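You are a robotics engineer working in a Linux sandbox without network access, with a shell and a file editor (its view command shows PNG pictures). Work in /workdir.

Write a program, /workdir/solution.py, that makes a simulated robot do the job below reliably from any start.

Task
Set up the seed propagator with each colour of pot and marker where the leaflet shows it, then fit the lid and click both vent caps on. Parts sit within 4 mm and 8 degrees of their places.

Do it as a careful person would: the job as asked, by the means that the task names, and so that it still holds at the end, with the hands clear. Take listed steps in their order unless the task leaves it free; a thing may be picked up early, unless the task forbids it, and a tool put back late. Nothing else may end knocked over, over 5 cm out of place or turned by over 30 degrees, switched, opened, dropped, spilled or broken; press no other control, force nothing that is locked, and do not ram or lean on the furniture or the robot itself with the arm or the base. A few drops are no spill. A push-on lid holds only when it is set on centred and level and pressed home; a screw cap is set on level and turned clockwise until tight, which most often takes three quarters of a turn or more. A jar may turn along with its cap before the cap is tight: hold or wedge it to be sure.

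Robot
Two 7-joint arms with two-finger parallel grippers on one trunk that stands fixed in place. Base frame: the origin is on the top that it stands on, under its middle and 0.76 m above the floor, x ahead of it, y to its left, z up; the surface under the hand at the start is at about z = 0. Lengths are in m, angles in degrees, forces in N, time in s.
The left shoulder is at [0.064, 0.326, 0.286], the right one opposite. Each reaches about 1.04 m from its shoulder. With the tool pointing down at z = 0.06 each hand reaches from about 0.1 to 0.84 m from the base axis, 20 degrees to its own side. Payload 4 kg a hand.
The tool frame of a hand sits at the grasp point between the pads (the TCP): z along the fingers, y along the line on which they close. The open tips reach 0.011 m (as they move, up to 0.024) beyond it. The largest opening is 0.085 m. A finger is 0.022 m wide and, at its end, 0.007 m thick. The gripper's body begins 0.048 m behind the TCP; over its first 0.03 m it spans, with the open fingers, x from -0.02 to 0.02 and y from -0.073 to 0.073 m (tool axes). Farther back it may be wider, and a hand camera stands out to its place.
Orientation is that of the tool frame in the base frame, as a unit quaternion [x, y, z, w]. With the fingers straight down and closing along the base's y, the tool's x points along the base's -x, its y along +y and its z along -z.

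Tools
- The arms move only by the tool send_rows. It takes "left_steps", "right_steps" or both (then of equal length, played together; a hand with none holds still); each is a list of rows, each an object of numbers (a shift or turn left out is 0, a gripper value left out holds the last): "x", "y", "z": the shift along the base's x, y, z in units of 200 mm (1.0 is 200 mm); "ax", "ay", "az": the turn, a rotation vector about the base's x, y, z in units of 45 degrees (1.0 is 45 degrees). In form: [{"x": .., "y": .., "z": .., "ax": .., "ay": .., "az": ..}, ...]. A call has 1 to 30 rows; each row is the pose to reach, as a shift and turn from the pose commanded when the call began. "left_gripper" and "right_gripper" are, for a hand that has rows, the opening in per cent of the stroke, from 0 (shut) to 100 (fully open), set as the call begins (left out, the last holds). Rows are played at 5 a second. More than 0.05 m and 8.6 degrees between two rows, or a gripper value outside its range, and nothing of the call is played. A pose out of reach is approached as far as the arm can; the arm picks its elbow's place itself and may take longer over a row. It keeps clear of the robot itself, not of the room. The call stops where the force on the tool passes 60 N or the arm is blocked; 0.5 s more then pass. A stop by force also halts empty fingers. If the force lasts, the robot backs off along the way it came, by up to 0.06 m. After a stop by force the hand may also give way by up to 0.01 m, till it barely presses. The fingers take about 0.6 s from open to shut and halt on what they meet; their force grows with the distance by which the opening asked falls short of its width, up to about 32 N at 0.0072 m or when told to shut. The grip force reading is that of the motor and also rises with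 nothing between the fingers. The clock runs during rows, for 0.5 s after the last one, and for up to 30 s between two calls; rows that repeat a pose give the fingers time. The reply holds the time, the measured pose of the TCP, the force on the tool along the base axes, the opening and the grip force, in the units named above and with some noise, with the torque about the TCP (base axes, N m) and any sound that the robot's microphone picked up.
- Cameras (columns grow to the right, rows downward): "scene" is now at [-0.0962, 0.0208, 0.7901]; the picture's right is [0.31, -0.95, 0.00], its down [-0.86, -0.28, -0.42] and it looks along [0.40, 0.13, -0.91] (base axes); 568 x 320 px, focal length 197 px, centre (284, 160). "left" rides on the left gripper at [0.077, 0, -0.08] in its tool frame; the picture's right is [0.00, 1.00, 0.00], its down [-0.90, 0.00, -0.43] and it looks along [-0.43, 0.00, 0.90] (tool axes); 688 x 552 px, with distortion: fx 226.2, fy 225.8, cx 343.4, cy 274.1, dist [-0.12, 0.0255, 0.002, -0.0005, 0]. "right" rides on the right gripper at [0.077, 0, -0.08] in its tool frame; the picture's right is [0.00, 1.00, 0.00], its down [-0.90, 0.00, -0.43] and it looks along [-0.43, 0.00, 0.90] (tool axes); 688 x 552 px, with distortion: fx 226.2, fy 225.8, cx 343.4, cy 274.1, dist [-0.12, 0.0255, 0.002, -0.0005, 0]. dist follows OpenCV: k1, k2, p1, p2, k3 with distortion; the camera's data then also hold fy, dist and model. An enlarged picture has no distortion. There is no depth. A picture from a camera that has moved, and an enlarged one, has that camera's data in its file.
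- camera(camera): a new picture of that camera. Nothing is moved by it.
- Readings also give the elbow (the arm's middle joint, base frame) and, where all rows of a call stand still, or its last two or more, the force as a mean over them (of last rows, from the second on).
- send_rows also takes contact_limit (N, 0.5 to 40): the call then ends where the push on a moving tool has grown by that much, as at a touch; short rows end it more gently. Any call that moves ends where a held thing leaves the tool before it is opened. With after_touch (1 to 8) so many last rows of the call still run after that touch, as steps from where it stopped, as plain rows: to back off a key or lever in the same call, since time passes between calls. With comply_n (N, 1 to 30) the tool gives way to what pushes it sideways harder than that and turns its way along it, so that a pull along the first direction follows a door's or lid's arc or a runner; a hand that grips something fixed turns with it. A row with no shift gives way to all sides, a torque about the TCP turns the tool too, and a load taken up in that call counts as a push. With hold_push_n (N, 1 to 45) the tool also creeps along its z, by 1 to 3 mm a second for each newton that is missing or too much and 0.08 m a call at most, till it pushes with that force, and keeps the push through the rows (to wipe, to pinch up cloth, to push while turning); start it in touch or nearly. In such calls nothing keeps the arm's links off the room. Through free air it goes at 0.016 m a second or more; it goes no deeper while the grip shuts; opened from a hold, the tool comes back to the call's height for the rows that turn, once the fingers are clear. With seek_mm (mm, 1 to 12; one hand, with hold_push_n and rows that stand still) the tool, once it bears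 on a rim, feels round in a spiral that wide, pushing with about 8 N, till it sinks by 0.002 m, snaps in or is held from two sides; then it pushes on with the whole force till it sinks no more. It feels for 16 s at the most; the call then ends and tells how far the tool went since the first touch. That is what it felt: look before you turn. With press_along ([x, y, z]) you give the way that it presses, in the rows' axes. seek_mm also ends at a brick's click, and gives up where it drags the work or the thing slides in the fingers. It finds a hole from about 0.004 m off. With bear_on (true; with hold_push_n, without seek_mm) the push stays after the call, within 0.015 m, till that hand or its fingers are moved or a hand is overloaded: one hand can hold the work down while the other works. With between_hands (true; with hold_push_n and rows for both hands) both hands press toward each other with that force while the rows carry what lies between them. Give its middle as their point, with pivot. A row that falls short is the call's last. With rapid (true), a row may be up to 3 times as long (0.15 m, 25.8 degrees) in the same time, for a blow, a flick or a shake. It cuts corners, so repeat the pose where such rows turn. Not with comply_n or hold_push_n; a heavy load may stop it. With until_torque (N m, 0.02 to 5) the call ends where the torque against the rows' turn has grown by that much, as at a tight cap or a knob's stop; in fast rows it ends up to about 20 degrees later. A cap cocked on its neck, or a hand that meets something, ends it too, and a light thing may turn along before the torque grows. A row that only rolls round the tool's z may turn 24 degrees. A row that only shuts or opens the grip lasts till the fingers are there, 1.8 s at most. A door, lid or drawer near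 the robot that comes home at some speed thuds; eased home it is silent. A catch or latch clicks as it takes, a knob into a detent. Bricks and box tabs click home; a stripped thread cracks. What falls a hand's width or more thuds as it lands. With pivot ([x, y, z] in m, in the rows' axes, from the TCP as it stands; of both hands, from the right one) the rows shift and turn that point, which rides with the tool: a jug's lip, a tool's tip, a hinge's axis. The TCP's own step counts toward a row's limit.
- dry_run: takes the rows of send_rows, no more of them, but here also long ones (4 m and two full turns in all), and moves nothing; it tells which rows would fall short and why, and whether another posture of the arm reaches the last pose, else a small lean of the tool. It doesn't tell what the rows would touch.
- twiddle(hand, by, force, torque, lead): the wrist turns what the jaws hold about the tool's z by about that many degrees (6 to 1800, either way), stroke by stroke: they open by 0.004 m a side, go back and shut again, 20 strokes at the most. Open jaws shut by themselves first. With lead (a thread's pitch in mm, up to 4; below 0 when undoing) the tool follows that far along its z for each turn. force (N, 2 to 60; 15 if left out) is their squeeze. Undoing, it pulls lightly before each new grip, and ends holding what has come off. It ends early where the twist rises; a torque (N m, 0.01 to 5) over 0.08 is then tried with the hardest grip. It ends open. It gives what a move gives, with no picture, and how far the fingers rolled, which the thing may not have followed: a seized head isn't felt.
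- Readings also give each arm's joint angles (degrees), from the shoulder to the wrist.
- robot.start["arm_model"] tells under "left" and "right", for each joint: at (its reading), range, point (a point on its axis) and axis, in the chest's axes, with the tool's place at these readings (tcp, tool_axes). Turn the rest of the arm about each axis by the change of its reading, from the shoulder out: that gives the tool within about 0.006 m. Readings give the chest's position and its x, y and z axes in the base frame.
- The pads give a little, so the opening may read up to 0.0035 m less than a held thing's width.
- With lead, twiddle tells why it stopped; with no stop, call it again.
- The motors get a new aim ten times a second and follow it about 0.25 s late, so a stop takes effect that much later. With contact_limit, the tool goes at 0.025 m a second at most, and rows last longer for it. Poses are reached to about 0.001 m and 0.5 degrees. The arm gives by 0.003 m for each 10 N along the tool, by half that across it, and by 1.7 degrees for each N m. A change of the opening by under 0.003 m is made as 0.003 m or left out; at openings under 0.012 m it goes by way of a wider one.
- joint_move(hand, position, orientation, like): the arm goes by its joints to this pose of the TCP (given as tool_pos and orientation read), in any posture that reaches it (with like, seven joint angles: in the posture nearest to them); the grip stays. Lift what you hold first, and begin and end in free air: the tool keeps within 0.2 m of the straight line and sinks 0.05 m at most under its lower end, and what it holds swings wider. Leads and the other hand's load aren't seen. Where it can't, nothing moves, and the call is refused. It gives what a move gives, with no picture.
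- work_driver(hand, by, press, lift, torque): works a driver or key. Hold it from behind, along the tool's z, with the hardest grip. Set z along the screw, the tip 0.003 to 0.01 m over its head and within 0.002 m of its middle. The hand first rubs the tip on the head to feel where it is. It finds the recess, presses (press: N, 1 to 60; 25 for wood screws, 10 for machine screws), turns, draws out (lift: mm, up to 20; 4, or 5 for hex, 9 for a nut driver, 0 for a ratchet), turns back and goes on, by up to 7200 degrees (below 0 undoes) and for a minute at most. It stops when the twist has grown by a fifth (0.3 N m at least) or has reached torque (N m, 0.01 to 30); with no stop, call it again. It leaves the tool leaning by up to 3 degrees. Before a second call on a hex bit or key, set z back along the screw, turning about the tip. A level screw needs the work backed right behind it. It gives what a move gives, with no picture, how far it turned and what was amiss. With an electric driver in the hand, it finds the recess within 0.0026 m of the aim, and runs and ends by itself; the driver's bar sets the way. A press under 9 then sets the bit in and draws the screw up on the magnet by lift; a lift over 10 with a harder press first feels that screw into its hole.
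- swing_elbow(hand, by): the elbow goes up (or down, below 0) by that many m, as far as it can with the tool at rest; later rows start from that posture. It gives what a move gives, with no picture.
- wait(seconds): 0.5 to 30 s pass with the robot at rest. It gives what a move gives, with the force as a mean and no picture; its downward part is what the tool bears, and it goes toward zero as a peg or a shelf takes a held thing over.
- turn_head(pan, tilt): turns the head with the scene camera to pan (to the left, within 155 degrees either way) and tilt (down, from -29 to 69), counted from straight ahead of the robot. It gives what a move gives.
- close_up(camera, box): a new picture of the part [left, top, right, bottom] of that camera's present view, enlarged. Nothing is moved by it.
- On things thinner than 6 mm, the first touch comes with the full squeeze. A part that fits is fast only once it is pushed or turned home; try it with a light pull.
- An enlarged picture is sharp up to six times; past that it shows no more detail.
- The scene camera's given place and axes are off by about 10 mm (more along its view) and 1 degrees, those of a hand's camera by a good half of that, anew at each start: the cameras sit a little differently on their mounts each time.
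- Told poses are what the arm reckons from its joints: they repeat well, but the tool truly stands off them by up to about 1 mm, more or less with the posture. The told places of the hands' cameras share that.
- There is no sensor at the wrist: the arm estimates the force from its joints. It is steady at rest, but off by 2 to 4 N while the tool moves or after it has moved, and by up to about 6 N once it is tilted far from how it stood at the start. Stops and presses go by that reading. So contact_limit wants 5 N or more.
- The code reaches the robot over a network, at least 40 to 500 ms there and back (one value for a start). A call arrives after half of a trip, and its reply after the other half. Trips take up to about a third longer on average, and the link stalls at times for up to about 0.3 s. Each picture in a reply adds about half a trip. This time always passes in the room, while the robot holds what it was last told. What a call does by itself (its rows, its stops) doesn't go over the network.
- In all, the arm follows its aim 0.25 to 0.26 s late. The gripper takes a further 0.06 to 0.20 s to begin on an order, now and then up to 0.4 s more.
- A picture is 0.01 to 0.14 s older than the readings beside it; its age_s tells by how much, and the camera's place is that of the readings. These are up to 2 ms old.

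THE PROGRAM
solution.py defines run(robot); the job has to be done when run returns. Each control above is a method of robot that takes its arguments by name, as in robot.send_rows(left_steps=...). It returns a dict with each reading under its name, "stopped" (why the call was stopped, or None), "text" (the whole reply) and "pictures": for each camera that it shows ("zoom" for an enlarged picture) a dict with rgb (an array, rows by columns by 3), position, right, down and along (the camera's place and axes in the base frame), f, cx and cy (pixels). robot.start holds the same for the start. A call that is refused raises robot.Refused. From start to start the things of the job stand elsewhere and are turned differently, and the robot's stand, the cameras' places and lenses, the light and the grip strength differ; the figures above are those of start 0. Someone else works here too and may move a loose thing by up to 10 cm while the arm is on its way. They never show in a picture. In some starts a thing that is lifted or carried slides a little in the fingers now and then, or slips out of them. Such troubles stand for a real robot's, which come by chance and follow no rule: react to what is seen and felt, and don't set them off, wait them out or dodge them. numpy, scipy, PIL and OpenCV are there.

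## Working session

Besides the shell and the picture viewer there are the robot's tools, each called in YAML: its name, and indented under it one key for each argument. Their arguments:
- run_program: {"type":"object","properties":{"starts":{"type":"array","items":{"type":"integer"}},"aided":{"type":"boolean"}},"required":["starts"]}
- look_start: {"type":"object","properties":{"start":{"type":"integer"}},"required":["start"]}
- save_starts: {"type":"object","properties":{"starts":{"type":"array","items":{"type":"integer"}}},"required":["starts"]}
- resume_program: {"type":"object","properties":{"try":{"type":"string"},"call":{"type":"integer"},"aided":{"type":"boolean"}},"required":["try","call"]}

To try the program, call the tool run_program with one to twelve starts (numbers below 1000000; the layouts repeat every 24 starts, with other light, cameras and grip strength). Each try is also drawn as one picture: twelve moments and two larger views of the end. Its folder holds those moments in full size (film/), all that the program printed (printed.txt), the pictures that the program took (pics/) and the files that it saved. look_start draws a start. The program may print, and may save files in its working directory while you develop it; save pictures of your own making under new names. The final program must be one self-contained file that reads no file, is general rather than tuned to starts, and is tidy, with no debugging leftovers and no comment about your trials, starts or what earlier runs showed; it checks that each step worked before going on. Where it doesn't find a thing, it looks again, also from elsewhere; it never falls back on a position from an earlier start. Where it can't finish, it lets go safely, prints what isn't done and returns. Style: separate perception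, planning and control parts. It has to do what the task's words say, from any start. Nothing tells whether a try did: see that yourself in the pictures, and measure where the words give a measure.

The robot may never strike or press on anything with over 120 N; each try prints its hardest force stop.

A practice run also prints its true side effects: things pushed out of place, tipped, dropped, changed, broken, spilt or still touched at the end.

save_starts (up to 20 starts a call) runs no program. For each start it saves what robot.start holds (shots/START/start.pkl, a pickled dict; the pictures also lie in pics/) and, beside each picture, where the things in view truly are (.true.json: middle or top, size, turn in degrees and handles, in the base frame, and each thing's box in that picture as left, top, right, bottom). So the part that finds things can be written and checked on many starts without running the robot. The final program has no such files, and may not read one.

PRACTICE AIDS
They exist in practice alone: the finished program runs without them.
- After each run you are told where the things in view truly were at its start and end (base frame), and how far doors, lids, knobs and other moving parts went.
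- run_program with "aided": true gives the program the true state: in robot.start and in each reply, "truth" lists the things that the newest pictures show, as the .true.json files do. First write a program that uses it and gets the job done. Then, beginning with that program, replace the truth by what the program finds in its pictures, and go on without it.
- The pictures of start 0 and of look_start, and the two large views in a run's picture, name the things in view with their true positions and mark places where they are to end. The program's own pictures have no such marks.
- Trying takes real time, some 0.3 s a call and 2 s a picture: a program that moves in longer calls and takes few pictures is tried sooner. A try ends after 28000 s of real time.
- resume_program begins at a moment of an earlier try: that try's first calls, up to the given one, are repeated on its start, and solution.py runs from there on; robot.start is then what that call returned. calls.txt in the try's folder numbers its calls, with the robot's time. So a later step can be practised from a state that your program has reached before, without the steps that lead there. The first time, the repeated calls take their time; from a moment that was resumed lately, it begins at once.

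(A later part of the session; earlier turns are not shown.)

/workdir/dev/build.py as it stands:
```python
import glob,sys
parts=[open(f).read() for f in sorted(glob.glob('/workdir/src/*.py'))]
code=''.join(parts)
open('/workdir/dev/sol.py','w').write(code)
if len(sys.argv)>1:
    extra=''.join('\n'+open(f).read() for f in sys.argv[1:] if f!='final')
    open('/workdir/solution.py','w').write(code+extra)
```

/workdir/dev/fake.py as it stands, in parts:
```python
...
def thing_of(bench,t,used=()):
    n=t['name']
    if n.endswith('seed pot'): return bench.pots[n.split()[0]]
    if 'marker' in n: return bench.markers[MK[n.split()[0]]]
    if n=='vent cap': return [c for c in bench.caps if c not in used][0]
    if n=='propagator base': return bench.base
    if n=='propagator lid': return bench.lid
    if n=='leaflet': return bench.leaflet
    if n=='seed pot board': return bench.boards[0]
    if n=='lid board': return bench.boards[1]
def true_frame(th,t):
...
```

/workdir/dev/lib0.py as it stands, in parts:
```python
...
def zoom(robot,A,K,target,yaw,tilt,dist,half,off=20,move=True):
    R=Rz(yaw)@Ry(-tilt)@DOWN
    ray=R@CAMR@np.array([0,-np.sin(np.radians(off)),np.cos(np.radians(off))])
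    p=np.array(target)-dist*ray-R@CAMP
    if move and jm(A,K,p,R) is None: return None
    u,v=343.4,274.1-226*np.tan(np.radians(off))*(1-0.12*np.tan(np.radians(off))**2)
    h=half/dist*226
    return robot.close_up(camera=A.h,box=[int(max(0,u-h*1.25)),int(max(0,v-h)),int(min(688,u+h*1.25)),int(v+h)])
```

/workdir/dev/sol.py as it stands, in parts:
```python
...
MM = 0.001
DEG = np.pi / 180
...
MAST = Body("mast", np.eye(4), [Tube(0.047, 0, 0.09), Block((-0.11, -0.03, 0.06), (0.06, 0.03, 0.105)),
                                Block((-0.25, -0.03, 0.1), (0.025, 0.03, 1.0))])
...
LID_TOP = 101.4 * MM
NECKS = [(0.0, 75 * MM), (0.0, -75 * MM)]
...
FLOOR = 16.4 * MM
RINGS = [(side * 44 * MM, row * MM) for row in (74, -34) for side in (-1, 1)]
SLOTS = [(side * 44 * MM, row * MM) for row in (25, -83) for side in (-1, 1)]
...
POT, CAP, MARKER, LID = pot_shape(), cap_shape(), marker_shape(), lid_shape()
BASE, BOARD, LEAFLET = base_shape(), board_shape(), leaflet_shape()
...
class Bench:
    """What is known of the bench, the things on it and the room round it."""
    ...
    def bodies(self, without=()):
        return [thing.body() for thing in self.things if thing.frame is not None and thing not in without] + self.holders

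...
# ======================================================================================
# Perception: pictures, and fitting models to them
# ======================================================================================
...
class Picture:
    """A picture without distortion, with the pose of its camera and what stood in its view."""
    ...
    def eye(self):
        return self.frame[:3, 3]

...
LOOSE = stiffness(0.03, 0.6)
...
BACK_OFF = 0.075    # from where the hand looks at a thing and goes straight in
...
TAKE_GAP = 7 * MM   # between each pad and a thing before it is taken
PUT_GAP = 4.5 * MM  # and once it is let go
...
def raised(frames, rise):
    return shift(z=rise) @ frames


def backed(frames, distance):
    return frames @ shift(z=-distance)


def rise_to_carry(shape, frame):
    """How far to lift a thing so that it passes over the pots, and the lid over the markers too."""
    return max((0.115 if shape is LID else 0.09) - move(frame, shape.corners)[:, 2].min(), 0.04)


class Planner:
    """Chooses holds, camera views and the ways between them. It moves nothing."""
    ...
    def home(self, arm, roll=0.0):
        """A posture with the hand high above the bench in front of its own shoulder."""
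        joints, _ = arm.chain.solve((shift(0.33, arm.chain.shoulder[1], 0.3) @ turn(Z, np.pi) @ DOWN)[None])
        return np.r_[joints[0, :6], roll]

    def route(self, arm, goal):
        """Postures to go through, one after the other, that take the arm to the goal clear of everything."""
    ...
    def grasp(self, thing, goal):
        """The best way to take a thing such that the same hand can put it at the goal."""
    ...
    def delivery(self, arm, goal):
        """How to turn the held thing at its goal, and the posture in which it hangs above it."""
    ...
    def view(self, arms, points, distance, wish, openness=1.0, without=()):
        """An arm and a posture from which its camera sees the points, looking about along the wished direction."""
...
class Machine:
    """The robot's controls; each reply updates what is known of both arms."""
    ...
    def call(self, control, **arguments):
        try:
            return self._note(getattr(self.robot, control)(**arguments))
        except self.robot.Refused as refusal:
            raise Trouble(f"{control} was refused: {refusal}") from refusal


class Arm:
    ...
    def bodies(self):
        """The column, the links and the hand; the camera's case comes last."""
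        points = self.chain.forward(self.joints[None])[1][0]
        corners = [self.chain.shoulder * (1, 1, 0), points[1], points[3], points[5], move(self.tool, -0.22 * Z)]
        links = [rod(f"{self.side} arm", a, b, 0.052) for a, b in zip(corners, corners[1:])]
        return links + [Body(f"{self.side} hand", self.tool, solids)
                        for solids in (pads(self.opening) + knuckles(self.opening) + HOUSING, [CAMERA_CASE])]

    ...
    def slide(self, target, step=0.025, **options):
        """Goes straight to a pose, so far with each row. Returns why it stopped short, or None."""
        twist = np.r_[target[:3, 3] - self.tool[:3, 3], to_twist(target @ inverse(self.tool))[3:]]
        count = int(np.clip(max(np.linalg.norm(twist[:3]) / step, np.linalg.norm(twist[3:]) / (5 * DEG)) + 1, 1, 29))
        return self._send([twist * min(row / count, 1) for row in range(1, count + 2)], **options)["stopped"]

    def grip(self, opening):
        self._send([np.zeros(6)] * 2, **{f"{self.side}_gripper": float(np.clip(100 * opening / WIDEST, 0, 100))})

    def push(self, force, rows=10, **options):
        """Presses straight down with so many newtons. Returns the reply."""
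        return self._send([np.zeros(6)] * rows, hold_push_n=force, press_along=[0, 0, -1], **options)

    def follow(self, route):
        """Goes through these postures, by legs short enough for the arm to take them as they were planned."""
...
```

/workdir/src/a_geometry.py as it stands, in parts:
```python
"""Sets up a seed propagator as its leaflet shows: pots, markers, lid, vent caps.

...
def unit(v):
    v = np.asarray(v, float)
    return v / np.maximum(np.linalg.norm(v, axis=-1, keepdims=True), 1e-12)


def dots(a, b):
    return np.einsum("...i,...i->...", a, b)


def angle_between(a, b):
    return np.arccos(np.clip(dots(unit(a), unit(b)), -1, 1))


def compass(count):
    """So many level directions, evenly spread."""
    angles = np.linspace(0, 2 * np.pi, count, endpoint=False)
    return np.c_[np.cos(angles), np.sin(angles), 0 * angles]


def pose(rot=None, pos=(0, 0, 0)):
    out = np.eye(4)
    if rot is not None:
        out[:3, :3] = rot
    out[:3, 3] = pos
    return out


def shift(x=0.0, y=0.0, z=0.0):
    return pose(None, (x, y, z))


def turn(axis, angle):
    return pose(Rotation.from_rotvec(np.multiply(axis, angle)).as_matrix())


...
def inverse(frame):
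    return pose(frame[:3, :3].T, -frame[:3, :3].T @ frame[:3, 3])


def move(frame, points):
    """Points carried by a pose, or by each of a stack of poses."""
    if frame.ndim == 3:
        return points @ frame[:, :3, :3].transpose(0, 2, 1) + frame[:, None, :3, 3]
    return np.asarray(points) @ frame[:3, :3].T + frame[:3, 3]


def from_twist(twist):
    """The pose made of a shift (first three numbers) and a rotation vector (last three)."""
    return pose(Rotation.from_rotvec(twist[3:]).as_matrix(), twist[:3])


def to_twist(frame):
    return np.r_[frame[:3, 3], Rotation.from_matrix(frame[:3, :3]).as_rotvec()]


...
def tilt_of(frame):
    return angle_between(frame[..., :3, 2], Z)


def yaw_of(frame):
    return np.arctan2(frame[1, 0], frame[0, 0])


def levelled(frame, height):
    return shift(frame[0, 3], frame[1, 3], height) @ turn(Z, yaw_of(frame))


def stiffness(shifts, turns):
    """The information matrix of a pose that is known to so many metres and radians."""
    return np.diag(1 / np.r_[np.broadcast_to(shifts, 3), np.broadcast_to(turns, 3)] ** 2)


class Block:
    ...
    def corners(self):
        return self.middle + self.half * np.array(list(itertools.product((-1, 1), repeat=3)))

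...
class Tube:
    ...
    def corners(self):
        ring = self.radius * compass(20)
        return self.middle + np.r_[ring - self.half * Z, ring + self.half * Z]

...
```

```bash
cd /workdir; cat > src/f_eyes.py <<'E'


def settled(shape, frame):
    """The pose made level if it nearly is; a round thing that leans is turned so that its y stays level."""
    if tilt_of(frame) < 5 * DEG:
        return levelled(frame, frame[2, 3])
    if shape.round and tilt_of(frame) < 175 * DEG:
        across = unit(np.cross(Z, frame[:3, 2]))
        return pose(np.c_[np.cross(across, frame[:3, 2]), across, frame[:3, 2]], frame[:3, 3])
    return frame


def misfit(shape, frame, goal):
    """How far a thing's middle is from where the goal has it, and by what angle it is turned from it."""
    offset = np.linalg.norm(move(frame, shape.middle) - move(goal, shape.middle))
    if shape.round:
        return offset, angle_between(frame[:3, 2], goal[:3, 2])
    return offset, min(np.linalg.norm(to_twist(inverse(goal @ spin) @ frame)[3:]) for spin in shape.turns)


LEVEL = stiffness((0.03, 0.03, 1.5 * MM), (0.1 * DEG, 0.1 * DEG, 0.6))
GOOD = 0.55     # the share of its edges that must be seen in place for a thing to count as found


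class Eyes:
    """Takes pictures, and finds things in them."""

    def __init__(self, machine, bench):
        self.machine, self.bench = machine, bench
        self.lenses = dict(machine.robot.start["pictures"])
        self.mounts = {arm.side: np.eye(4) for arm in machine.arms}
        self.seats = {arm.side: inverse(arm.tool) @ Picture(self.lenses[arm.side]).told for arm in machine.arms}

    def picture(self, data, side):
        screens = [MAST] + [body for arm in self.machine.arms for body in arm.bodies()[:-1 if arm.side == side else None]]
        return Picture(data, side, self.mounts.get(side), screens)

    def wide(self, side):
        return self.picture(self.machine.call("camera", camera=side)["pictures"][side], side)

    def close(self, arm, points, margin=0.015):
        """An enlarged picture of the points and so much round them."""
        lens, camera = self.lenses[arm.side], arm.tool @ self.seats[arm.side] @ self.mounts[arm.side]
        local = move(inverse(camera), points)
        flat = np.clip(local[:, :2] / np.maximum(local[:, 2:], 0.01), -1.5, 1.5)
        square = dots(flat, flat)[:, None]
        pixels = lens["f"] * flat * (1 + lens["dist"][0] * square + lens["dist"][1] * square ** 2) + (lens["cx"], lens["cy"])
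        size = np.array(lens["rgb"].shape[1::-1])
        spread = np.ptp(pixels, axis=0) + 2 * margin * lens["f"] / np.median(local[:, 2])
        extent = size * np.clip(np.max(spread / size), 1 / 6, 0.8)
        corner = np.clip((pixels.min(axis=0) + pixels.max(axis=0) - extent) / 2, 0, size - extent)
        reply = self.machine.call("close_up", camera=arm.side, box=[int(n) for n in (*corner, *(corner + extent))])
        return self.picture(reply["pictures"]["zoom"], arm.side)

    def fit(self, thing, pictures, frame=None, **options):
        frame = thing.frame if frame is None else frame
        return fit(thing.shape, thing.colour, frame, pictures, self.bench.bodies([thing]), **options)

    def locate(self, thing, pictures, reach=8 * MM):
        """Measures a thing near where it is thought to rest. Tells whether it is there."""
        found = self.fit(thing, pictures, reach=reach)
        frame = settled(thing.shape, found.frame)
        if tilt_of(frame) < DEG:
            found = self.fit(thing, pictures, frame, prior=LEVEL, reach=1.5 * MM)
            frame = settled(thing.shape, found.frame)
        if found.quality < GOOD or found.count < 30:
            return False
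        thing.frame = frame
        return True

    def calibrate(self, pictures):
        """Finds how the cameras sit on the hands from pictures of the base. Returns the worst disagreement left."""
        base, sides, sights = self.bench.base, list(self.mounts), []
        for picture in pictures:
            found = self.fit(base, [picture], reach=15 * MM)
            if found.quality > GOOD:
                spread = np.linalg.inv(found.information + LOOSE) + np.linalg.inv(stiffness(0.3 * MM, 0.06 * DEG))
                sights.append((picture, inverse(picture.frame) @ found.frame, np.linalg.cholesky(np.linalg.inv(spread)).T))

        def unpack(values):
            return base.frame @ from_twist(values[:6]), dict(zip(sides, map(from_twist, values[6:].reshape(-1, 6))))

        def misses(values):
            frame, mounts = unpack(values)
            return [to_twist(inverse(picture.told @ mounts[picture.hand] @ seen) @ frame) for picture, seen, _ in sights]

        def residuals(values):
            frame = unpack(values)[0]
            flat = np.r_[frame[2, 3] / (0.7 * MM), frame[:2, 2] / (0.1 * DEG)]
            loose = values[6:] / np.tile(np.repeat([7 * MM, 0.7 * DEG], 3), len(sides))
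            return np.concatenate([flat, loose] + [sight[2] @ miss for sight, miss in zip(sights, misses(values))])

        values = least_squares(residuals, np.zeros(6 + 6 * len(sides)), loss="soft_l1", f_scale=2, x_scale=MM).x
        worst = max((np.linalg.norm(miss[:2]) for miss in misses(values)), default=np.inf)
        frame, self.mounts = unpack(values)
        base.frame = levelled(frame, frame[2, 3])
        return worst
E
cat > dev/trace.py <<'E'


# ---- dev tracing
import pickle as _pk, time as _t
np.set_printoptions(precision=1, suppress=True, linewidth=200)
def tw(T): return to_twist(T) / np.repeat([MM, DEG], 3)
TRUTH = {}
MK = dict(kale='blue', pea='red', lettuce='yellow', leek='white')
def _eat(reply):
    tr = reply.get('truth')
    if tr:
        tr = tr['things'] if isinstance(tr, dict) else tr
        caps = [t for t in tr if t['name'] == 'vent cap']
        for t in tr:
            n = t['name']
            n = n.split()[0] + ' pot' if n.endswith('seed pot') else MK[n.split()[0]] + ' marker' if 'marker' in n else {'propagator base': 'base', 'propagator lid': 'lid', 'seed pot board': 'board 1', 'lid board': 'board 2'}.get(n, n)
            if n != 'vent cap': TRUTH[n] = t
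        if caps: TRUTH['caps'] = caps
def truth_of(th):
    if th.shape is CAP:
        return min(TRUTH.get('caps', []), key=lambda t: np.linalg.norm(th.middle - t['centre']), default=None)
    return TRUTH.get(th.name)
def true_frame(th, t):
    c = np.array(t['centre']); R = turn(Z, t['yaw'] * DEG)
    if th.shape is LEAFLET: R = R @ turn(X, -36 * DEG)
    elif t.get('tilt'): R = R @ turn(Y, t['tilt'] * DEG)
    if th.shape is BOARD: c[2] = 0.005
    return shift(*c) @ R @ shift(*-th.shape.middle)
def err(th):
    t = truth_of(th)
    if not t or th.frame is None: return ''
    return f"err {(th.middle - t['centre']) / MM} tilt {tilt_of(th.frame) / DEG:.1f}/{t.get('tilt')}" + ('' if th.shape.round else f" yaw {yaw_of(th.frame) / DEG:.1f}/{t.get('yaw')}")
_call = Machine.call
def _traced(self, control, **kw):
    r = _call(self, control, **kw); _eat(r); self.clock = r.get('clock', 0)
    return r
Machine.call = _traced
E
cat > dev/x1.py <<'E'


def run(robot):
    m = Machine(robot); b = Bench(); P = Planner(b, m.arms); E = Eyes(m, b); _eat(robot.start)
    for th in b.things:
        if th.name in TRUTH: th.frame = true_frame(th, TRUTH[th.name])
    for c, t in zip(b.caps, TRUTH['caps']): c.frame = true_frame(c, t)
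    if b.leaflet.frame is None: b.leaflet.frame = shift(.46, b.base.frame[1, 3], 0) @ turn(Z, -90 * DEG) @ turn(X, -36 * DEG)
    y0 = TRUTH['blue marker']['centre'][1] - .408; b.left_end, b.right_end = .653 + y0, -.655 + y0
    t0 = _t.time()
    def say(*a): print(f'[{m.clock:.0f} {_t.time() - t0:.0f}]', *a)
    def go(a, q): a.follow(P.route(a, q))
    def park(a): go(a, P.home(a, np.clip(a.joints[6], -2, 2)))
    for a in m.arms: park(a); say('home', a.joints / DEG)
    pics = []
    for a in m.arms:
        for way in compass(4):
            _, q = P.view([a], move(b.base.frame, BASE.corners[:8]), 0.26, unit(0.6 * way - Z), without=[b.base])
            go(a, q); pics.append(E.close(a, move(b.base.frame, BASE.corners))); say('view', q / DEG, (a.joints - q) / DEG)
        park(a)
    say('cal', E.calibrate(pics) / MM, {k: tw(v) for k, v in E.mounts.items()}, err(b.base))
    _pk.dump((b.base.frame, E.mounts), open('cal.pkl', 'wb'))
    order = ('yellow', 'blue', 'white', 'red')
    goals = [(b.pots[c], shift(*RINGS[i], FLOOR), .0176) for i, c in enumerate(order)] + [(b.markers[c], shift(*SLOTS[i], FLOOR), .0154) for i, c in enumerate(order)] + [(b.lid, shift(z=FLOOR), .0105)] + [(c, shift(*NECKS[i], FLOOR + LID_TOP), .0106) for i, c in enumerate(b.caps)]
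    for th, g, entry in goals:
        g = b.base.frame @ g
        for k in range(2):
            G = P.grasp(th, g); a = G.arm
            a.grip(G.hold.width + 2 * TAKE_GAP); go(a, G.posture)
            before = th.frame
            ok = E.locate(th, [E.close(a, move(th.frame, th.shape.corners))])
            say(th.name, a.side, G.hold.lean / DEG, 'look', ok, err(th), 'open', a.opening)
            if ok: break
            th.frame = true_frame(th, truth_of(th))
        tool = th.frame @ inverse(before) @ G.tool
        a.slide(backed(tool, BACK_OFF)); s = a.slide(tool, contact_limit=8)
        say(' at', s, tw(inverse(tool) @ a.tool), a.force)
        ok = E.locate(th, [E.close(a, move(th.frame, th.shape.corners))], 3 * MM); say(' look', ok, err(th))
        a.grip(G.hold.width - 8 * MM); say(' grip', a.opening, a.squeeze, a.force)
        a.load, a.held = th, inverse(a.tool) @ th.frame
        s = a.slide(raised(a.tool, rise_to_carry(th.shape, th.frame))); say(' lift', s, a.opening, a.force)
        def inhand():
            f = E.fit(th, [E.close(a, move(th.frame, th.shape.corners))], prior=stiffness(2 * MM, 3 * DEG), reach=4 * MM)
            say(' inhand', round(f.quality, 2), f.count, tw(inverse(th.frame) @ f.frame))
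            if f.quality > .5: a.held = inverse(a.tool) @ f.frame; th.frame = f.frame
            say('  ', err(th))
        inhand()
        g, q = P.delivery(a, g); go(a, q)
        a.slide(raised(g, entry + .008) @ inverse(a.held))
        inhand()
        a.slide(raised(g, entry + .006) @ inverse(a.held)); say(' near', tw(inverse(g) @ th.frame), a.force)
        s = a.slide(raised(g, -.002) @ inverse(a.held), step=.003, contact_limit=8); say(' down', s, tw(inverse(g) @ th.frame), a.force)
        for f in (10, 20, 30):
            r = a.push(f); say(' push', f, tw(inverse(g) @ th.frame), a.force, r['stopped'], {k: v for k, v in r.items() if 'sound' in k or 'heard' in k})
        if th in (b.pots['yellow'], b.caps[0]): print(r['text'])
        a.load = None; a.grip(G.hold.width + 2 * PUT_GAP); a.slide(backed(a.tool, BACK_OFF))
        th.frame = g
        ok = E.locate(th, [E.close(a, move(th.frame, th.shape.corners))], 3 * MM); say(' placed', ok, tw(inverse(g) @ th.frame), err(th), truth_of(th)['foot_top_z'])
        park(a)
E
python3 dev/build.py dev/trace.py dev/x1.py
```

```text
(no output)
```

run_program:
  starts: [0]
  aided: true

```text
start 0: the program ran to its end; ended at 487 s after 283 calls; force stops 0; side effects: none; picture: runs/009_start0/film.png
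truly, at the start (base frame, m): propagator base middle [0.284, 0.05, 0.017], turned -93.0 degrees; yellow seed pot middle [0.326, 0.499, 0.027], turned 79.0 degrees; lettuce plant marker middle [0.4, 0.284, 0.05], turned -90.0 degrees; blue seed pot middle [0.492, 0.32, 0.027], turned -71.0 degrees; kale plant marker middle [0.4, 0.408, 0.05], turned -90.0 degrees; white seed pot middle [0.167, 0.412, 0.037], turned -88.0 degrees; leek plant marker middle [0.4, 0.222, 0.05], turned -90.0 degrees; red seed pot middle [0.34, 0.297, 0.037], turned 35.0 degrees; pea plant marker middle [0.4, 0.346, 0.05], turned -90.0 degrees; propagator lid middle [0.276, -0.226, 0.074], turned -88.0 degrees; vent cap middle [0.147, 0.233, 0.018], turned -15.0 degrees; vent cap middle [0.269, 0.199, 0.018], turned 114.0 degrees; marigold drawer middle [0.603, 0.291, 0.376], slid to 0.0 (shut 0.0, open 0.1); sorrel drawer middle [0.603, 0.005, 0.376], slid to 0.0 (shut 0.0, open 0.1); cosmos drawer middle [0.603, 0.434, 0.376], slid to 0.0 (shut 0.0, open 0.1); fennel drawer middle [0.603, 0.148, 0.376], slid to 0.0 (shut 0.0, open 0.1)
truly, at the end (base frame, m): propagator base middle [0.284, 0.049, 0.017], turned -92.0 degrees; yellow seed pot middle [0.36, 0.09, 0.043], turned -40.0 degrees; lettuce plant marker middle [0.311, 0.091, 0.056], turned -92.0 degrees; blue seed pot middle [0.356, 0.002, 0.043], turned -152.0 degrees; kale plant marker middle [0.307, 0.004, 0.056], turned -93.0 degrees; white seed pot middle [0.251, 0.095, 0.043], turned -77.0 degrees; leek plant marker middle [0.203, 0.096, 0.056], turned -92.0 degrees; red seed pot middle [0.248, 0.006, 0.043], turned -62.0 degrees; pea plant marker middle [0.199, 0.008, 0.056], turned -93.0 degrees; propagator lid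 middle [0.284, 0.05, 0.08], turned -92.0 degrees; vent cap middle [0.359, 0.047, 0.126], turned -17.0 degrees; vent cap middle [0.209, 0.053, 0.126], turned 102.0 degrees; marigold drawer middle [0.603, 0.291, 0.376], slid to 0.0 (shut 0.0, open 0.1); seed pot board middle [0.284, 0.315, 0.012], turned -90.0 degrees; cosmos drawer middle [0.603, 0.434, 0.376], slid to 0.0 (shut 0.0, open 0.1); lid board middle [0.276, -0.226, 0.005], turned -88.0 degrees
truly, parts that move: marigold drawer slides from 0 (shut) to 100 (open) mm: 0 at the start, 0 to 0 on the way, 0 at the end; sorrel drawer slides from 0 (shut) to 100 (open) mm: 0 at the start, 0 to 0 on the way, 0 at the end; cosmos drawer slides from 0 (shut) to 100 (open) mm: 0 at the start, 0 to 0 on the way, 0 at the end; fennel drawer slides from 0 (shut) to 100 (open) mm: 0 at the start, 0 to 0 on the way, 0 at the end
nded pose now lies on the row's line, as far along as the tool got [ 0.1  0.2  6.9  0.   0.  -0.3] [-2.3 -0.7  0.9]
[436 457]  push 10 [ 0.5  0.7  1.4  0.3 -0.2  0.4] [-3.1 -1.6  8.8] None {}
[438 463]  push 20 [ 0.2  0.4  0.4  0.3 -0.2  0.4] [-6.1 -4.4 20.1] None {'heard': 'snap'}
[441 469]  push 30 [ 1.3  1.9 -4.5  0.5 -0.4  0.2] [-5.2 -4.9 29.3] None {}
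clock: 441.0
left_tool_pos: [0.3296, 0.3302, 0.3002]
left_orientation: [0.976, -0.218, -0.001, 0.001]
left_ft_force: [-0.1, -0.5, 0.8]
left_mean force: [-0.1, -0.48, 0.83]
left_moment: [0.14, -0.13, 0.17]
left_grip_width: 0.012
left_finger_force: 0.2
left_joint angles: [1.2, -4.0, 1.5, 111.7, 0.0, 72.4, 25.5]
left_elbow: [0.0309, 0.3362, 0.7058]
right_tool_pos: [0.3601, 0.0478, 0.1394]
right_orientation: [0.931, 0.366, 0.002, -0.001]
right_ft_force: [-5.2, -4.9, 29.3]
right_mean force: [-5.68, -5.02, 27.15]
right_moment: [-0.28, -0.14, 0.19]
right_grip_width: 0.0381
right_finger_force: 31.8
right_joint angles: [50.4, 33.2, -1.6, 93.8, 1.1, 52.8, -9.4]
right_elbow: [0.2111, -0.1556, 0.6381]
right joints allow a turn about the tool's z of: [220.0, -240.0]
chest position: [-0.0, 0.0001, 0.2859]
chest axes: [[1.0, 0.0, 0.0003], [0.0, 1.0, 0.0001], [-0.0003, -0.0001, 1.0]]
head pan, tilt: [18.0, 65.0]
[0 473]  placed True [-0.  -0.   0.5  0.   0.  -0. ] err [-2.1  0.2  0.3] tilt 0.0/0 [0.118, 0.134]
[0 483] vent cap 2 left 29.999999999999996 look True err [ 0.3 -0.1  0.2] tilt 0.0/0 open 0.0521
[461 487]  at None [ 0.1 -0.3  0.7  0.  -0.  -0.1] [ 1.1 -0.3  0.7]
[0 487]  look True err [0.3 0.2 0. ] tilt 0.0/0
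[464 489]  grip 0.0381 30.9 [ 0.8 -0.5  0.5]
[465 491]  lift None 0.0381 [0.9 0.6 0.2]
[0 492]  inhand 0.87 233 [ 0.2  0.6 -0.1  0.3 -0.   0. ]
[0 492]    err [-0.1  0.1 -0.1] tilt 0.3/0
[0 499]  inhand 0.84 231 [ 0.1 -0.1  0.2  0.1 -0.   0. ]
[0 499]    err [ 0.5 -0.   0.2] tilt 0.1/0
[472 500]  near [-0.6  0.2 16.5 -0.  -0.1 -0.1] [-0.5 -0.5  0.7]
[474 503]  down stopped in row 8 (left hand): the force on the tool changed by as much as was asked; the commanded pose now lies on the row's line, as far along as the tool got [-0.5 -0.6  1.8  0.5  0.2  0.4] [ 0.7 -0.8  1.7]
[477 508]  push 10 [-1.  -0.9  1.6  0.6  0.4  0.3] [0.2 0.  9.3] None {}
[479 512]  push 20 [-1.2 -0.6  0.5  0.8  0.6  0.3] [-0.8  1.3 19.7] None {'heard': 'snap'}
[482 517]  push 30 [-1.2 -0.5 -3.7  0.9  0.4  0.3] [ 0.  -1.4 31.2] None {}
[0 520]  placed True [-1.1 -0.6  0.5  0.   0.   0. ] err [-0.1  0.2  0.3] tilt 0.0/0 [0.118, 0.134]
```

```bash
cd /workdir; grep '^\[' runs/009_start0/printed.txt | sed 's/stopped in row \([0-9]*\) ([a-z]* hand): the force on the tool changed[^[]*/TOUCH\1 /' | cut -c1-170 | head -150
```

```text
[12 8] home [  1.4  -3.8   1.3 111.7   0.3  72.3 114.2]
[14 9] home [ -4.9  -4.1  -4.2 111.9  -0.3  71.9 115. ]
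[0 13] view [ 64.   10.7   0.  121.5  20.   42.9 101.8] [-1.7  0.  -2.1 -0.   0.7  0.2 -0.9]
[0 16] view [ 60.3  23.4   0.  102.3  10.4  66.2  34.5] [-1.1 -0.  -1.5  0.1  0.8 -0.  -0.6]
[0 19] view [ 41.7  23.1   0.  102.9 -10.9  65.7 -36.2] [ 0.2 -0.   0.5 -0.1 -0.2  0.2  0.2]
[0 22] view [ 15.5  11.    0.  131.8 -45.7  44.1 -60. ] [ 1.6  0.   2.1  0.1 -0.6  0.3  1.1]
[0 27] view [ 70.2  21.3   0.  105.8  18.8  49.3  97.9] [-1.1  0.2 -1.7 -0.2  1.   0.4 -0.9]
[0 32] view [ 21.3  19.    0.  131.4 -55.1  36.7 126. ] [-1.3 -0.  -1.8 -0.   0.6 -0.6 -0.7]
[0 39] view [ 50.4  31.5   0.   88.4 -12.2  70.2 -45.2] [ 0.3  0.   0.5 -0.1 -0.4  0.2  0.3]
[0 42] view [62.7 35.4  0.  81.1  4.5 77.8 15.8] [-0.9 -0.  -1.6 -0.   0.7 -0.  -0.7]
[62 45] cal 1.2607088784899527 {'left': array([-1.9,  6.9, -7.7,  0. ,  0.3, -0. ]), 'right': array([-2.4,  0.4, -4.3, -0.2, -0.1,  0. ])} err [-1.   0.7 -0.1] tilt 0.0/0
[0 50] yellow pot left 0.0 look False err [-76.  -7.   0.] tilt 0.0/0 open 0.0703
[0 53] yellow pot left 0.0 look True err [ 0.1  0.1 -0.3] tilt 0.0/0 open 0.0703
[76 55]  at None [-0.4  0.1  0.2  0.1 -0.1  0. ] [-0.1  0.   1. ]
[0 56]  look True err [ 0.  -0.1 -0.2] tilt 0.0/0
[78 58]  grip 0.0557 31.1 [-0.3 -0.1  1.1]
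[80 59]  lift None 0.0557 [ 0.   0.8 -2.2]
[0 60]  inhand 0.79 222 [-0.4 -0.4 -0.5  0.   0.1 -0. ]
[0 60]    err [ 0.3 -0.1 -0.9] tilt 0.1/0
[0 67]  inhand 0.7 220 [ 0.2 -0.1  0.9 -0.1  0.   0. ]
[0 67]    err [-0.5 -0.1 -0.1] tilt 0.1/0
[87 68]  near [ 0.3  0.5 23.6 -0.   0.1 -0.1] [-0.5  0.1  0.4]
[90 70]  down None [ 0.8 -0.3 -0.2 -0.   0.1 -0.1] [-0.4  0.3  3.5]
[92 73]  push 10 [ 1.2 -0.1 -0.2  0.1 -0.1 -0.1] [-1.7  0.  10.1] None {}
[95 76]  push 20 [ 1.6 -0.2 -0.3 -0.  -0.4  0.1] [-1.6  2.2 16.2] None {}
[98 79]  push 30 [  2.8   0.8 -13.1   0.2  -0.3   0.3] [-3.   2.1 27.5] None {}
[0 82]  placed True [ 1.1 -0.1 -0.1  0.   0.  -0. ] err [-0.2 -0.5  0.2] tilt 0.0/0 [0.016, 0.07]
[0 91] blue pot left 14.999999999999998 look True err [ 0.  -0.2 -0.3] tilt 0.0/0 open 0.0708
[118 94]  at None [ 0.3  0.8 -0.2 -0.1 -0.2 -0.2] [ 0.7 -0.5  0.5]
[0 95]  look True err [ 0.1 -0.2 -0.2] tilt 0.0/0
[121 97]  grip 0.0557 31.0 [ 0.9 -0.5  0.5]
[122 98]  lift None 0.0557 [-0.4 -1.5 -1.2]
[0 99]  inhand 0.7 230 [-0.1  0.9 -0.3  0.2 -0.2 -0. ]
[0 99]    err [ 0.3  0.2 -0.1] tilt 0.2/0
[0 107]  inhand 0.73 226 [ 0.2 -0.8  0.4 -0.2 -0.  -0. ]
[0 107]    err [-0.4 -0.5 -0.8] tilt 0.3/0
[132 109]  near [-0.4  0.2 23.6  0.2 -0.1  0.1] [ 0.8 -0.9 -0.5]
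[134 111]  down None [-0.2  0.5 -0.4 -0.2  0.   0.2] [0.6 0.3 3.6]
[137 114]  push 10 [-0.3  1.2 -0.4 -0.1 -0.1  0.1] [0.  1.8 9.5] None {}
[139 117]  push 20 [-0.6  1.3 -0.8  0.   0.1  0.1] [-0.6  3.7 19.2] None {}
[142 121]  push 30 [  0.1   2.6 -12.2   0.1  -0.4   0.1] [-3.4  3.3 30.4] None {}
[0 124]  placed True [-0.9  1.  -0.6  0.   0.  -0. ] err [ 0.1 -0.2 -0.3] tilt 0.0/0 [0.016, 0.07]
[0 132] white pot left 29.999999999999996 look True err [-0. -0. -0.] tilt 0.0/0 open 0.0703
[162 135]  at None [ 0.5 -0.2  0.6 -0.1 -0.1  0.3] [ 1.3 -0.4  0.3]
[0 135]  look True err [-0.3 -0.2 -0.1] tilt 0.0/0
[164 138]  grip 0.0557 31.3 [ 1.2 -0.6  0.3]
[165 139]  lift None 0.0557 [ 1.6  0.2 -0.7]
[0 140]  inhand 0.66 227 [-0.3  0.2 -0.1 -0.1  0.1 -0. ]
[0 140]    err [ 0.1  0.1 -0.4] tilt 0.1/0
[0 146]  inhand 0.82 227 [-0.2  0.3  0.1  0.1  0.2  0. ]
[0 146]    err [ 0.3 -0.1  0. ] tilt 0.3/0
[172 147]  near [ 0.7  0.2 23.6  0.2  0.   0.1] [ 1.4  0.8 -0.4]
[175 149]  down None [ 0.2  0.5 -0.3  0.2 -0.   0.3] [ 3.2 -0.5  3.8]
[177 152]  push 10 [ 0.1  0.4 -0.4  0.1  0.2  0.2] [ 3.1 -0.2  9.5] None {}
[180 155]  push 20 [ 0.5  0.5 -0.7  0.1 -0.3  0.3] [ 2.7 -1.5 16.9] None {}
[182 159]  push 30 [  0.6   0.3 -10.4   0.   -0.2   0.1] [ 1.5 -2.1 25.9] None {}
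[0 162]  placed True [-0.5  0.8  0.1  0.   0.  -0. ] err [-0.2 -0.1  0.4] tilt 0.0/0 [0.016, 0.07]
[0 168] red pot left 0.0 look True err [-0.1 -0.3 -0.4] tilt 0.0/0 open 0.0708
[198 172]  at None [ 0.2  0.1 -0.1  0.  -0.1 -0. ] [ 0.4  0.3 -0.1]
[0 172]  look True err [-0.2 -0.3  0. ] tilt 0.0/0
[200 175]  grip 0.0557 31.4 [0.3 0.5 0.1]
[202 177]  lift None 0.0557 [-0.5 -0.5 -0.8]
[0 177]  inhand 0.79 218 [-0.3  0.   0.2  0.3  0.2  0. ]
[0 177]    err [-0.1 -0.3  0.1] tilt 0.4/0
[0 183]  inhand 0.87 216 [ 0.2 -0.5  0.4 -0.4 -0.   0. ]
[0 183]    err [-0.2 -0.1  0.5] tilt 0.5/0
[207 184]  near [ 0.8  0.6 23.9  0.3 -0.1 -0.1] [-1.1  0.3  0. ]
[210 186]  down TOUCH10 [ 0.  -0.1 -0.1  0.1 -0.  -0.1] [-0.9  1.1  2.2]
[213 189]  push 10 [ 0.3 -0.1 -0.2 -0.1  0.  -0.3] [-1.4  2.9 11.5] None {}
[215 193]  push 20 [ 0.7  0.2 -0.5  0.2 -0.3 -0.1] [-3.2  4.9 20.9] None {}
[218 196]  push 30 [  2.6  -0.7 -12.8  -0.2  -0.5  -0.3] [-2.2  3.5 27.3] None {}
[0 200]  placed True [ 0.2  0.   0.1  0.   0.  -0. ] err [-0.9  0.2  0.4] tilt 0.0/0 [0.016, 0.07]
[0 206] yellow marker left 0.0 look True err [-0.7  4.6 -4.2] tilt 0.0/0 yaw -90.1/-90.0 open 0.0171
[235 209]  at None [ 0.2  0.  -0.2  0.   0.2 -0.1] [-0.1  0.4 -0.1]
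[0 209]  look True err [-0.2  5.3 -3. ] tilt 0.0/0 yaw -90.1/-90.0
[236 211]  grip 0.0028 27.2 [0.7 0.3 0. ]
[238 213]  lift None 0.0028 [-1.8  0.4  0. ]
[0 214]  inhand 0.97 61 [ 2.9 -0.9 -0.7 -0.   0.5 -0.3]
[0 214]    err [-0.8  2.3 -3.3] tilt 0.5/0 yaw -90.4/-90.0
[0 222]  inhand 0.95 61 [ 0.2 -0.2  0.4 -0.1 -0.1 -0.2]
[0 222]    err [-0.6  2.6 -3.9] tilt 0.2/0 yaw -92.9/-92.0
[244 223]  near [ 0.7  0.3 21.5  0.4 -0.3 -0.2] [ 0.7  0.6 -0.5]
[246 227]  down None [-1.4 -0.1 -2.6 -0.   0.5  0.2] [-0.1  1.8  1.2]
[249 230]  push 10 [-1.6  0.6 -3.6  0.2  0.5  0.2] [0.1 3.6 8.7] None {}
[252 234]  push 20 [-1.5  0.8 -3.6  0.2  0.3  0.2] [-1.4  3.8 20.1] None {}
[254 238]  push 30 [-1.2  1.  -3.7  0.1  0.2  0.2] [-2.8  5.3 30.2] None {}
[0 242]  placed True [ 1.1  1.  -0.1  0.   0.   0.7] err [-1.1  0.3  0.2] tilt 0.0/0 yaw -92.0/-92.0 [0.016, 0.096]
[0 247] blue marker left 0.0 look True err [-0.8 -5.5  2.3] tilt 0.0/0 yaw -90.1/-90.0 open 0.0168
[270 251]  at None [-0.3 -0.2  0.9  0.   0.3  0.4] [ 0.3 -0.4  0.7]
[0 251]  look True err [-0.4  0.5 -1.1] tilt 0.0/0 yaw -90.1/-90.0
[272 253]  grip 0.0028 27.2 [ 0.7 -0.7  0.4]
[273 255]  lift None 0.0028 [ 0.1  0.6 -0.5]
[0 256]  inhand 0.86 51 [-1.1 -0.1  0.1  0.8  0.7  2.1]
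[0 256]    err [-0.6  0.9 -1.7] tilt 1.0/0 yaw -88.1/-90.0
[0 266]  inhand 0.99 69 [ 0.9 -0.7  0.6 -0.7  0.1 -1.4]
[0 266]    err [-0.3  0.7 -0.5] tilt 0.8/1 yaw -94.0/-95.0
[281 267]  near [-0.   0.1 21.1  0.3  0.  -0.3] [0.9 0.  0.2]
[284 270]  down None [-0.   0.6 -0.4  0.1 -0.1  0.1] [-0.1  0.3  3.6]
[286 275]  push 10 [-0.   1.1 -0.4  0.1  0.2  0.1] [-1.6  1.8  9.7] None {}
[289 279]  push 20 [ 0.3  1.1 -0.6  0.1  0.2  0.1] [-2.6  2.1 19.4] None {}
[291 283]  push 30 [ 2.2  1.5 -1.1  0.1 -0.3  0.1] [-3.9  3.6 29.5] None {}
[0 288]  placed True [-0.   0.7 -0.5  0.   0.  -0.6] err [-0.4  0.5 -0.2] tilt 0.0/0 yaw -93.3/-94.0 [0.016, 0.096]
[0 294] white marker left 0.0 look True err [-1.   4.9 -3.2] tilt 0.0/0 yaw -89.9/-90.0 open 0.0168
[307 298]  at None [-0.5 -0.  -0.7 -0.1 -0.1 -0.1] [0.3 0.2 0.4]
[0 299]  look True err [-1.   7.3 -4.1] tilt 0.0/0 yaw -90.4/-90.0
[308 300]  grip 0.0028 26.6 [0.1 0.3 0.2]
[310 303]  lift None 0.0028 [0.5 0.6 0.4]
[0 304]  inhand 0.71 58 [ 1.4 -0.6 -0.3 -0.  -0.3 -1.3]
[0 304]    err [-0.3  6.5 -4.9] tilt 0.3/0 yaw -91.6/-90.0
[0 311]  inhand 0.85 62 [ 3.2  0.4 -0.9  0.1 -0.6  0.7]
[0 311]    err [-0.7  3.4 -5.7] tilt 0.8/0 yaw -91.9/-91.0
[315 312]  near [-0.4  0.9 21.2  0.4 -0.1 -0.2] [ 0.7 -0.2  1.1]
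[317 316]  down None [-1.7  0.1 -2.   0.2  0.8 -0.2] [1.3 3.3 0. ]
[320 320]  push 10 [-0.6  0.2 -5.7  0.1  0.5 -0.2] [0.9 3.9 9.3] None {}
[323 324]  push 20 [-0.6  0.3 -5.8  0.1  0.5 -0.2] [ 2.2  6.3 16.7] None {}
[325 327]  push 30 [-0.6  0.1 -5.8 -0.1  0.6  0.3] [ 1.2  8.  28.6] None {}
[0 331]  placed False [0. 0. 0. 0. 0. 0.] err [-0.9  1.5  0.3] tilt 0.0/2 yaw -92.7/-92.0 [0.016, 0.097]
[0 341] red marker left 0.0 look True err [-1.4  3.9 -3.1] tilt 0.0/0 yaw -90.3/-90.0 open 0.0168
[342 344]  at None [ 0.4  0.1 -0.2  0.1 -0.2 -0.1] [1.4 1.5 0.8]
[0 344]  look True err [-0.5  5.3 -2.7] tilt 0.0/0 yaw -89.8/-90.0
[344 346]  grip 0.0028 27.1 [1.7 1.4 0.8]
[345 348]  lift None 0.0028 [ 0.2 -0.3  0.3]
[0 349]  inhand 0.81 77 [-0.1 -0.8  0.2  0.1  1.8 -0.6]
[0 349]    err [ 0.1  4.5 -2.4] tilt 1.9/0 yaw -90.5/-90.0
[0 359]  inhand 0.94 64 [ 3.3 -0.  -0.8 -0.1 -1.5  0.2]
[0 359]    err [-0.1  1.8 -3.1] tilt 1.4/2 yaw -92.4/-92.0
[355 360]  near [ 0.9  0.3 22.2 -0.4 -0.3 -0.2] [ 0.  -0.6  0.7]
[358 364]  down None [ 0.   0.3 -2.4  0.2 -0.  -0.2] [ 0.5 -0.5  0.8]
[360 367]  push 10 [ 0.7  0.8 -3.7  0.3 -0.1 -0.2] [-0.3  0.2  8.5] None {}
[363 372]  push 20 [ 1.   0.9 -3.7  0.2 -0.  -0.2] [-0.4  2.6 20.3] None {}
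[365 376]  push 30 [ 1.4  1.  -3.9  0.3 -0.1 -0. ] [ 0.   4.6 29.8] None {}
[0 381]  placed True [ 20.5   0.6  10.6  -0.4 -10.1  -0.1] err [-0.8 -9.9 10.3] tilt 10.1/1 yaw -92.7/-93.0 [0.016, 0.096]
[0 388] lid right 14.999999999999998 look True err [-1.5  0.7 -0.7] tilt 0.0/0 yaw -87.6/-88.0 open 0.0297
[382 391]  at None [-0.9 -0.6 -0.1 -0.1 -0.1 -0.2] [-1.  -0.9  0.6]
[0 392]  look True err [-1.6  0.9 -0.8] tilt 0.0/0 yaw -87.6/-88.0
[384 394]  grip 0.016 26.1 [-1.1 -1.2  0.4]
[385 396]  lift None 0.016 [-0.6 -1.7 -3.8]
[0 397]  inhand 0.78 222 [-0.7  0.1  0.1 -0.1  0.1 -0.1]
[0 397]    err [-1.6  0.2  0.1] tilt 0.1/0 yaw -87.9/-88.0
[0 403]  inhand 0.87 221 [-0.1  0.2  0.6  0.1 -0.1  0. ]
[0 403]    err [-2.6  0.  -0. ] tilt 0.3/0 yaw -92.8/-93.0
[391 404]  near [-0.1  0.2 16.3  0.1 -0.2 -0.1] [-2.  -1.9 -2.5]
[393 407]  down None [0.4 0.2 0.4 0.1 0.1 0.4] [-1.7 -2.4  1.9]
[396 411]  push 10 [ 0.3  0.1  0.3 -0.   0.2  0.4] [-2.1 -2.4  6.9] None {}
[398 415]  push 20 [-0.1  0.3  0.3  0.1  0.3  0.5] [-3.6 -4.9 15.5] None {}
[401 419]  push 30 [-0.1  0.3  0.3  0.1  0.3  0.5] [-4.8 -6.9 24.5] None {}
[0 423]  placed True [ 1.  -0.3 -0.   0.   0.   0.3] err [-2.3 -0.3 -0.7] tilt 0.0/0 yaw -92.4/-92.0 [0.016, 0.143]
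[0 433] vent cap 1 right 0.0 look True err [-1.4 -0.3 -0. ] tilt 0.0/0 open 0.0529
[422 437]  at None [ 0.1 -0.7  0.2  0.1  0.   0.1] [-1.8 -0.5  2.5]
[0 438]  look True err [-1.6 -0.4  0.1] tilt 0.0/0
```

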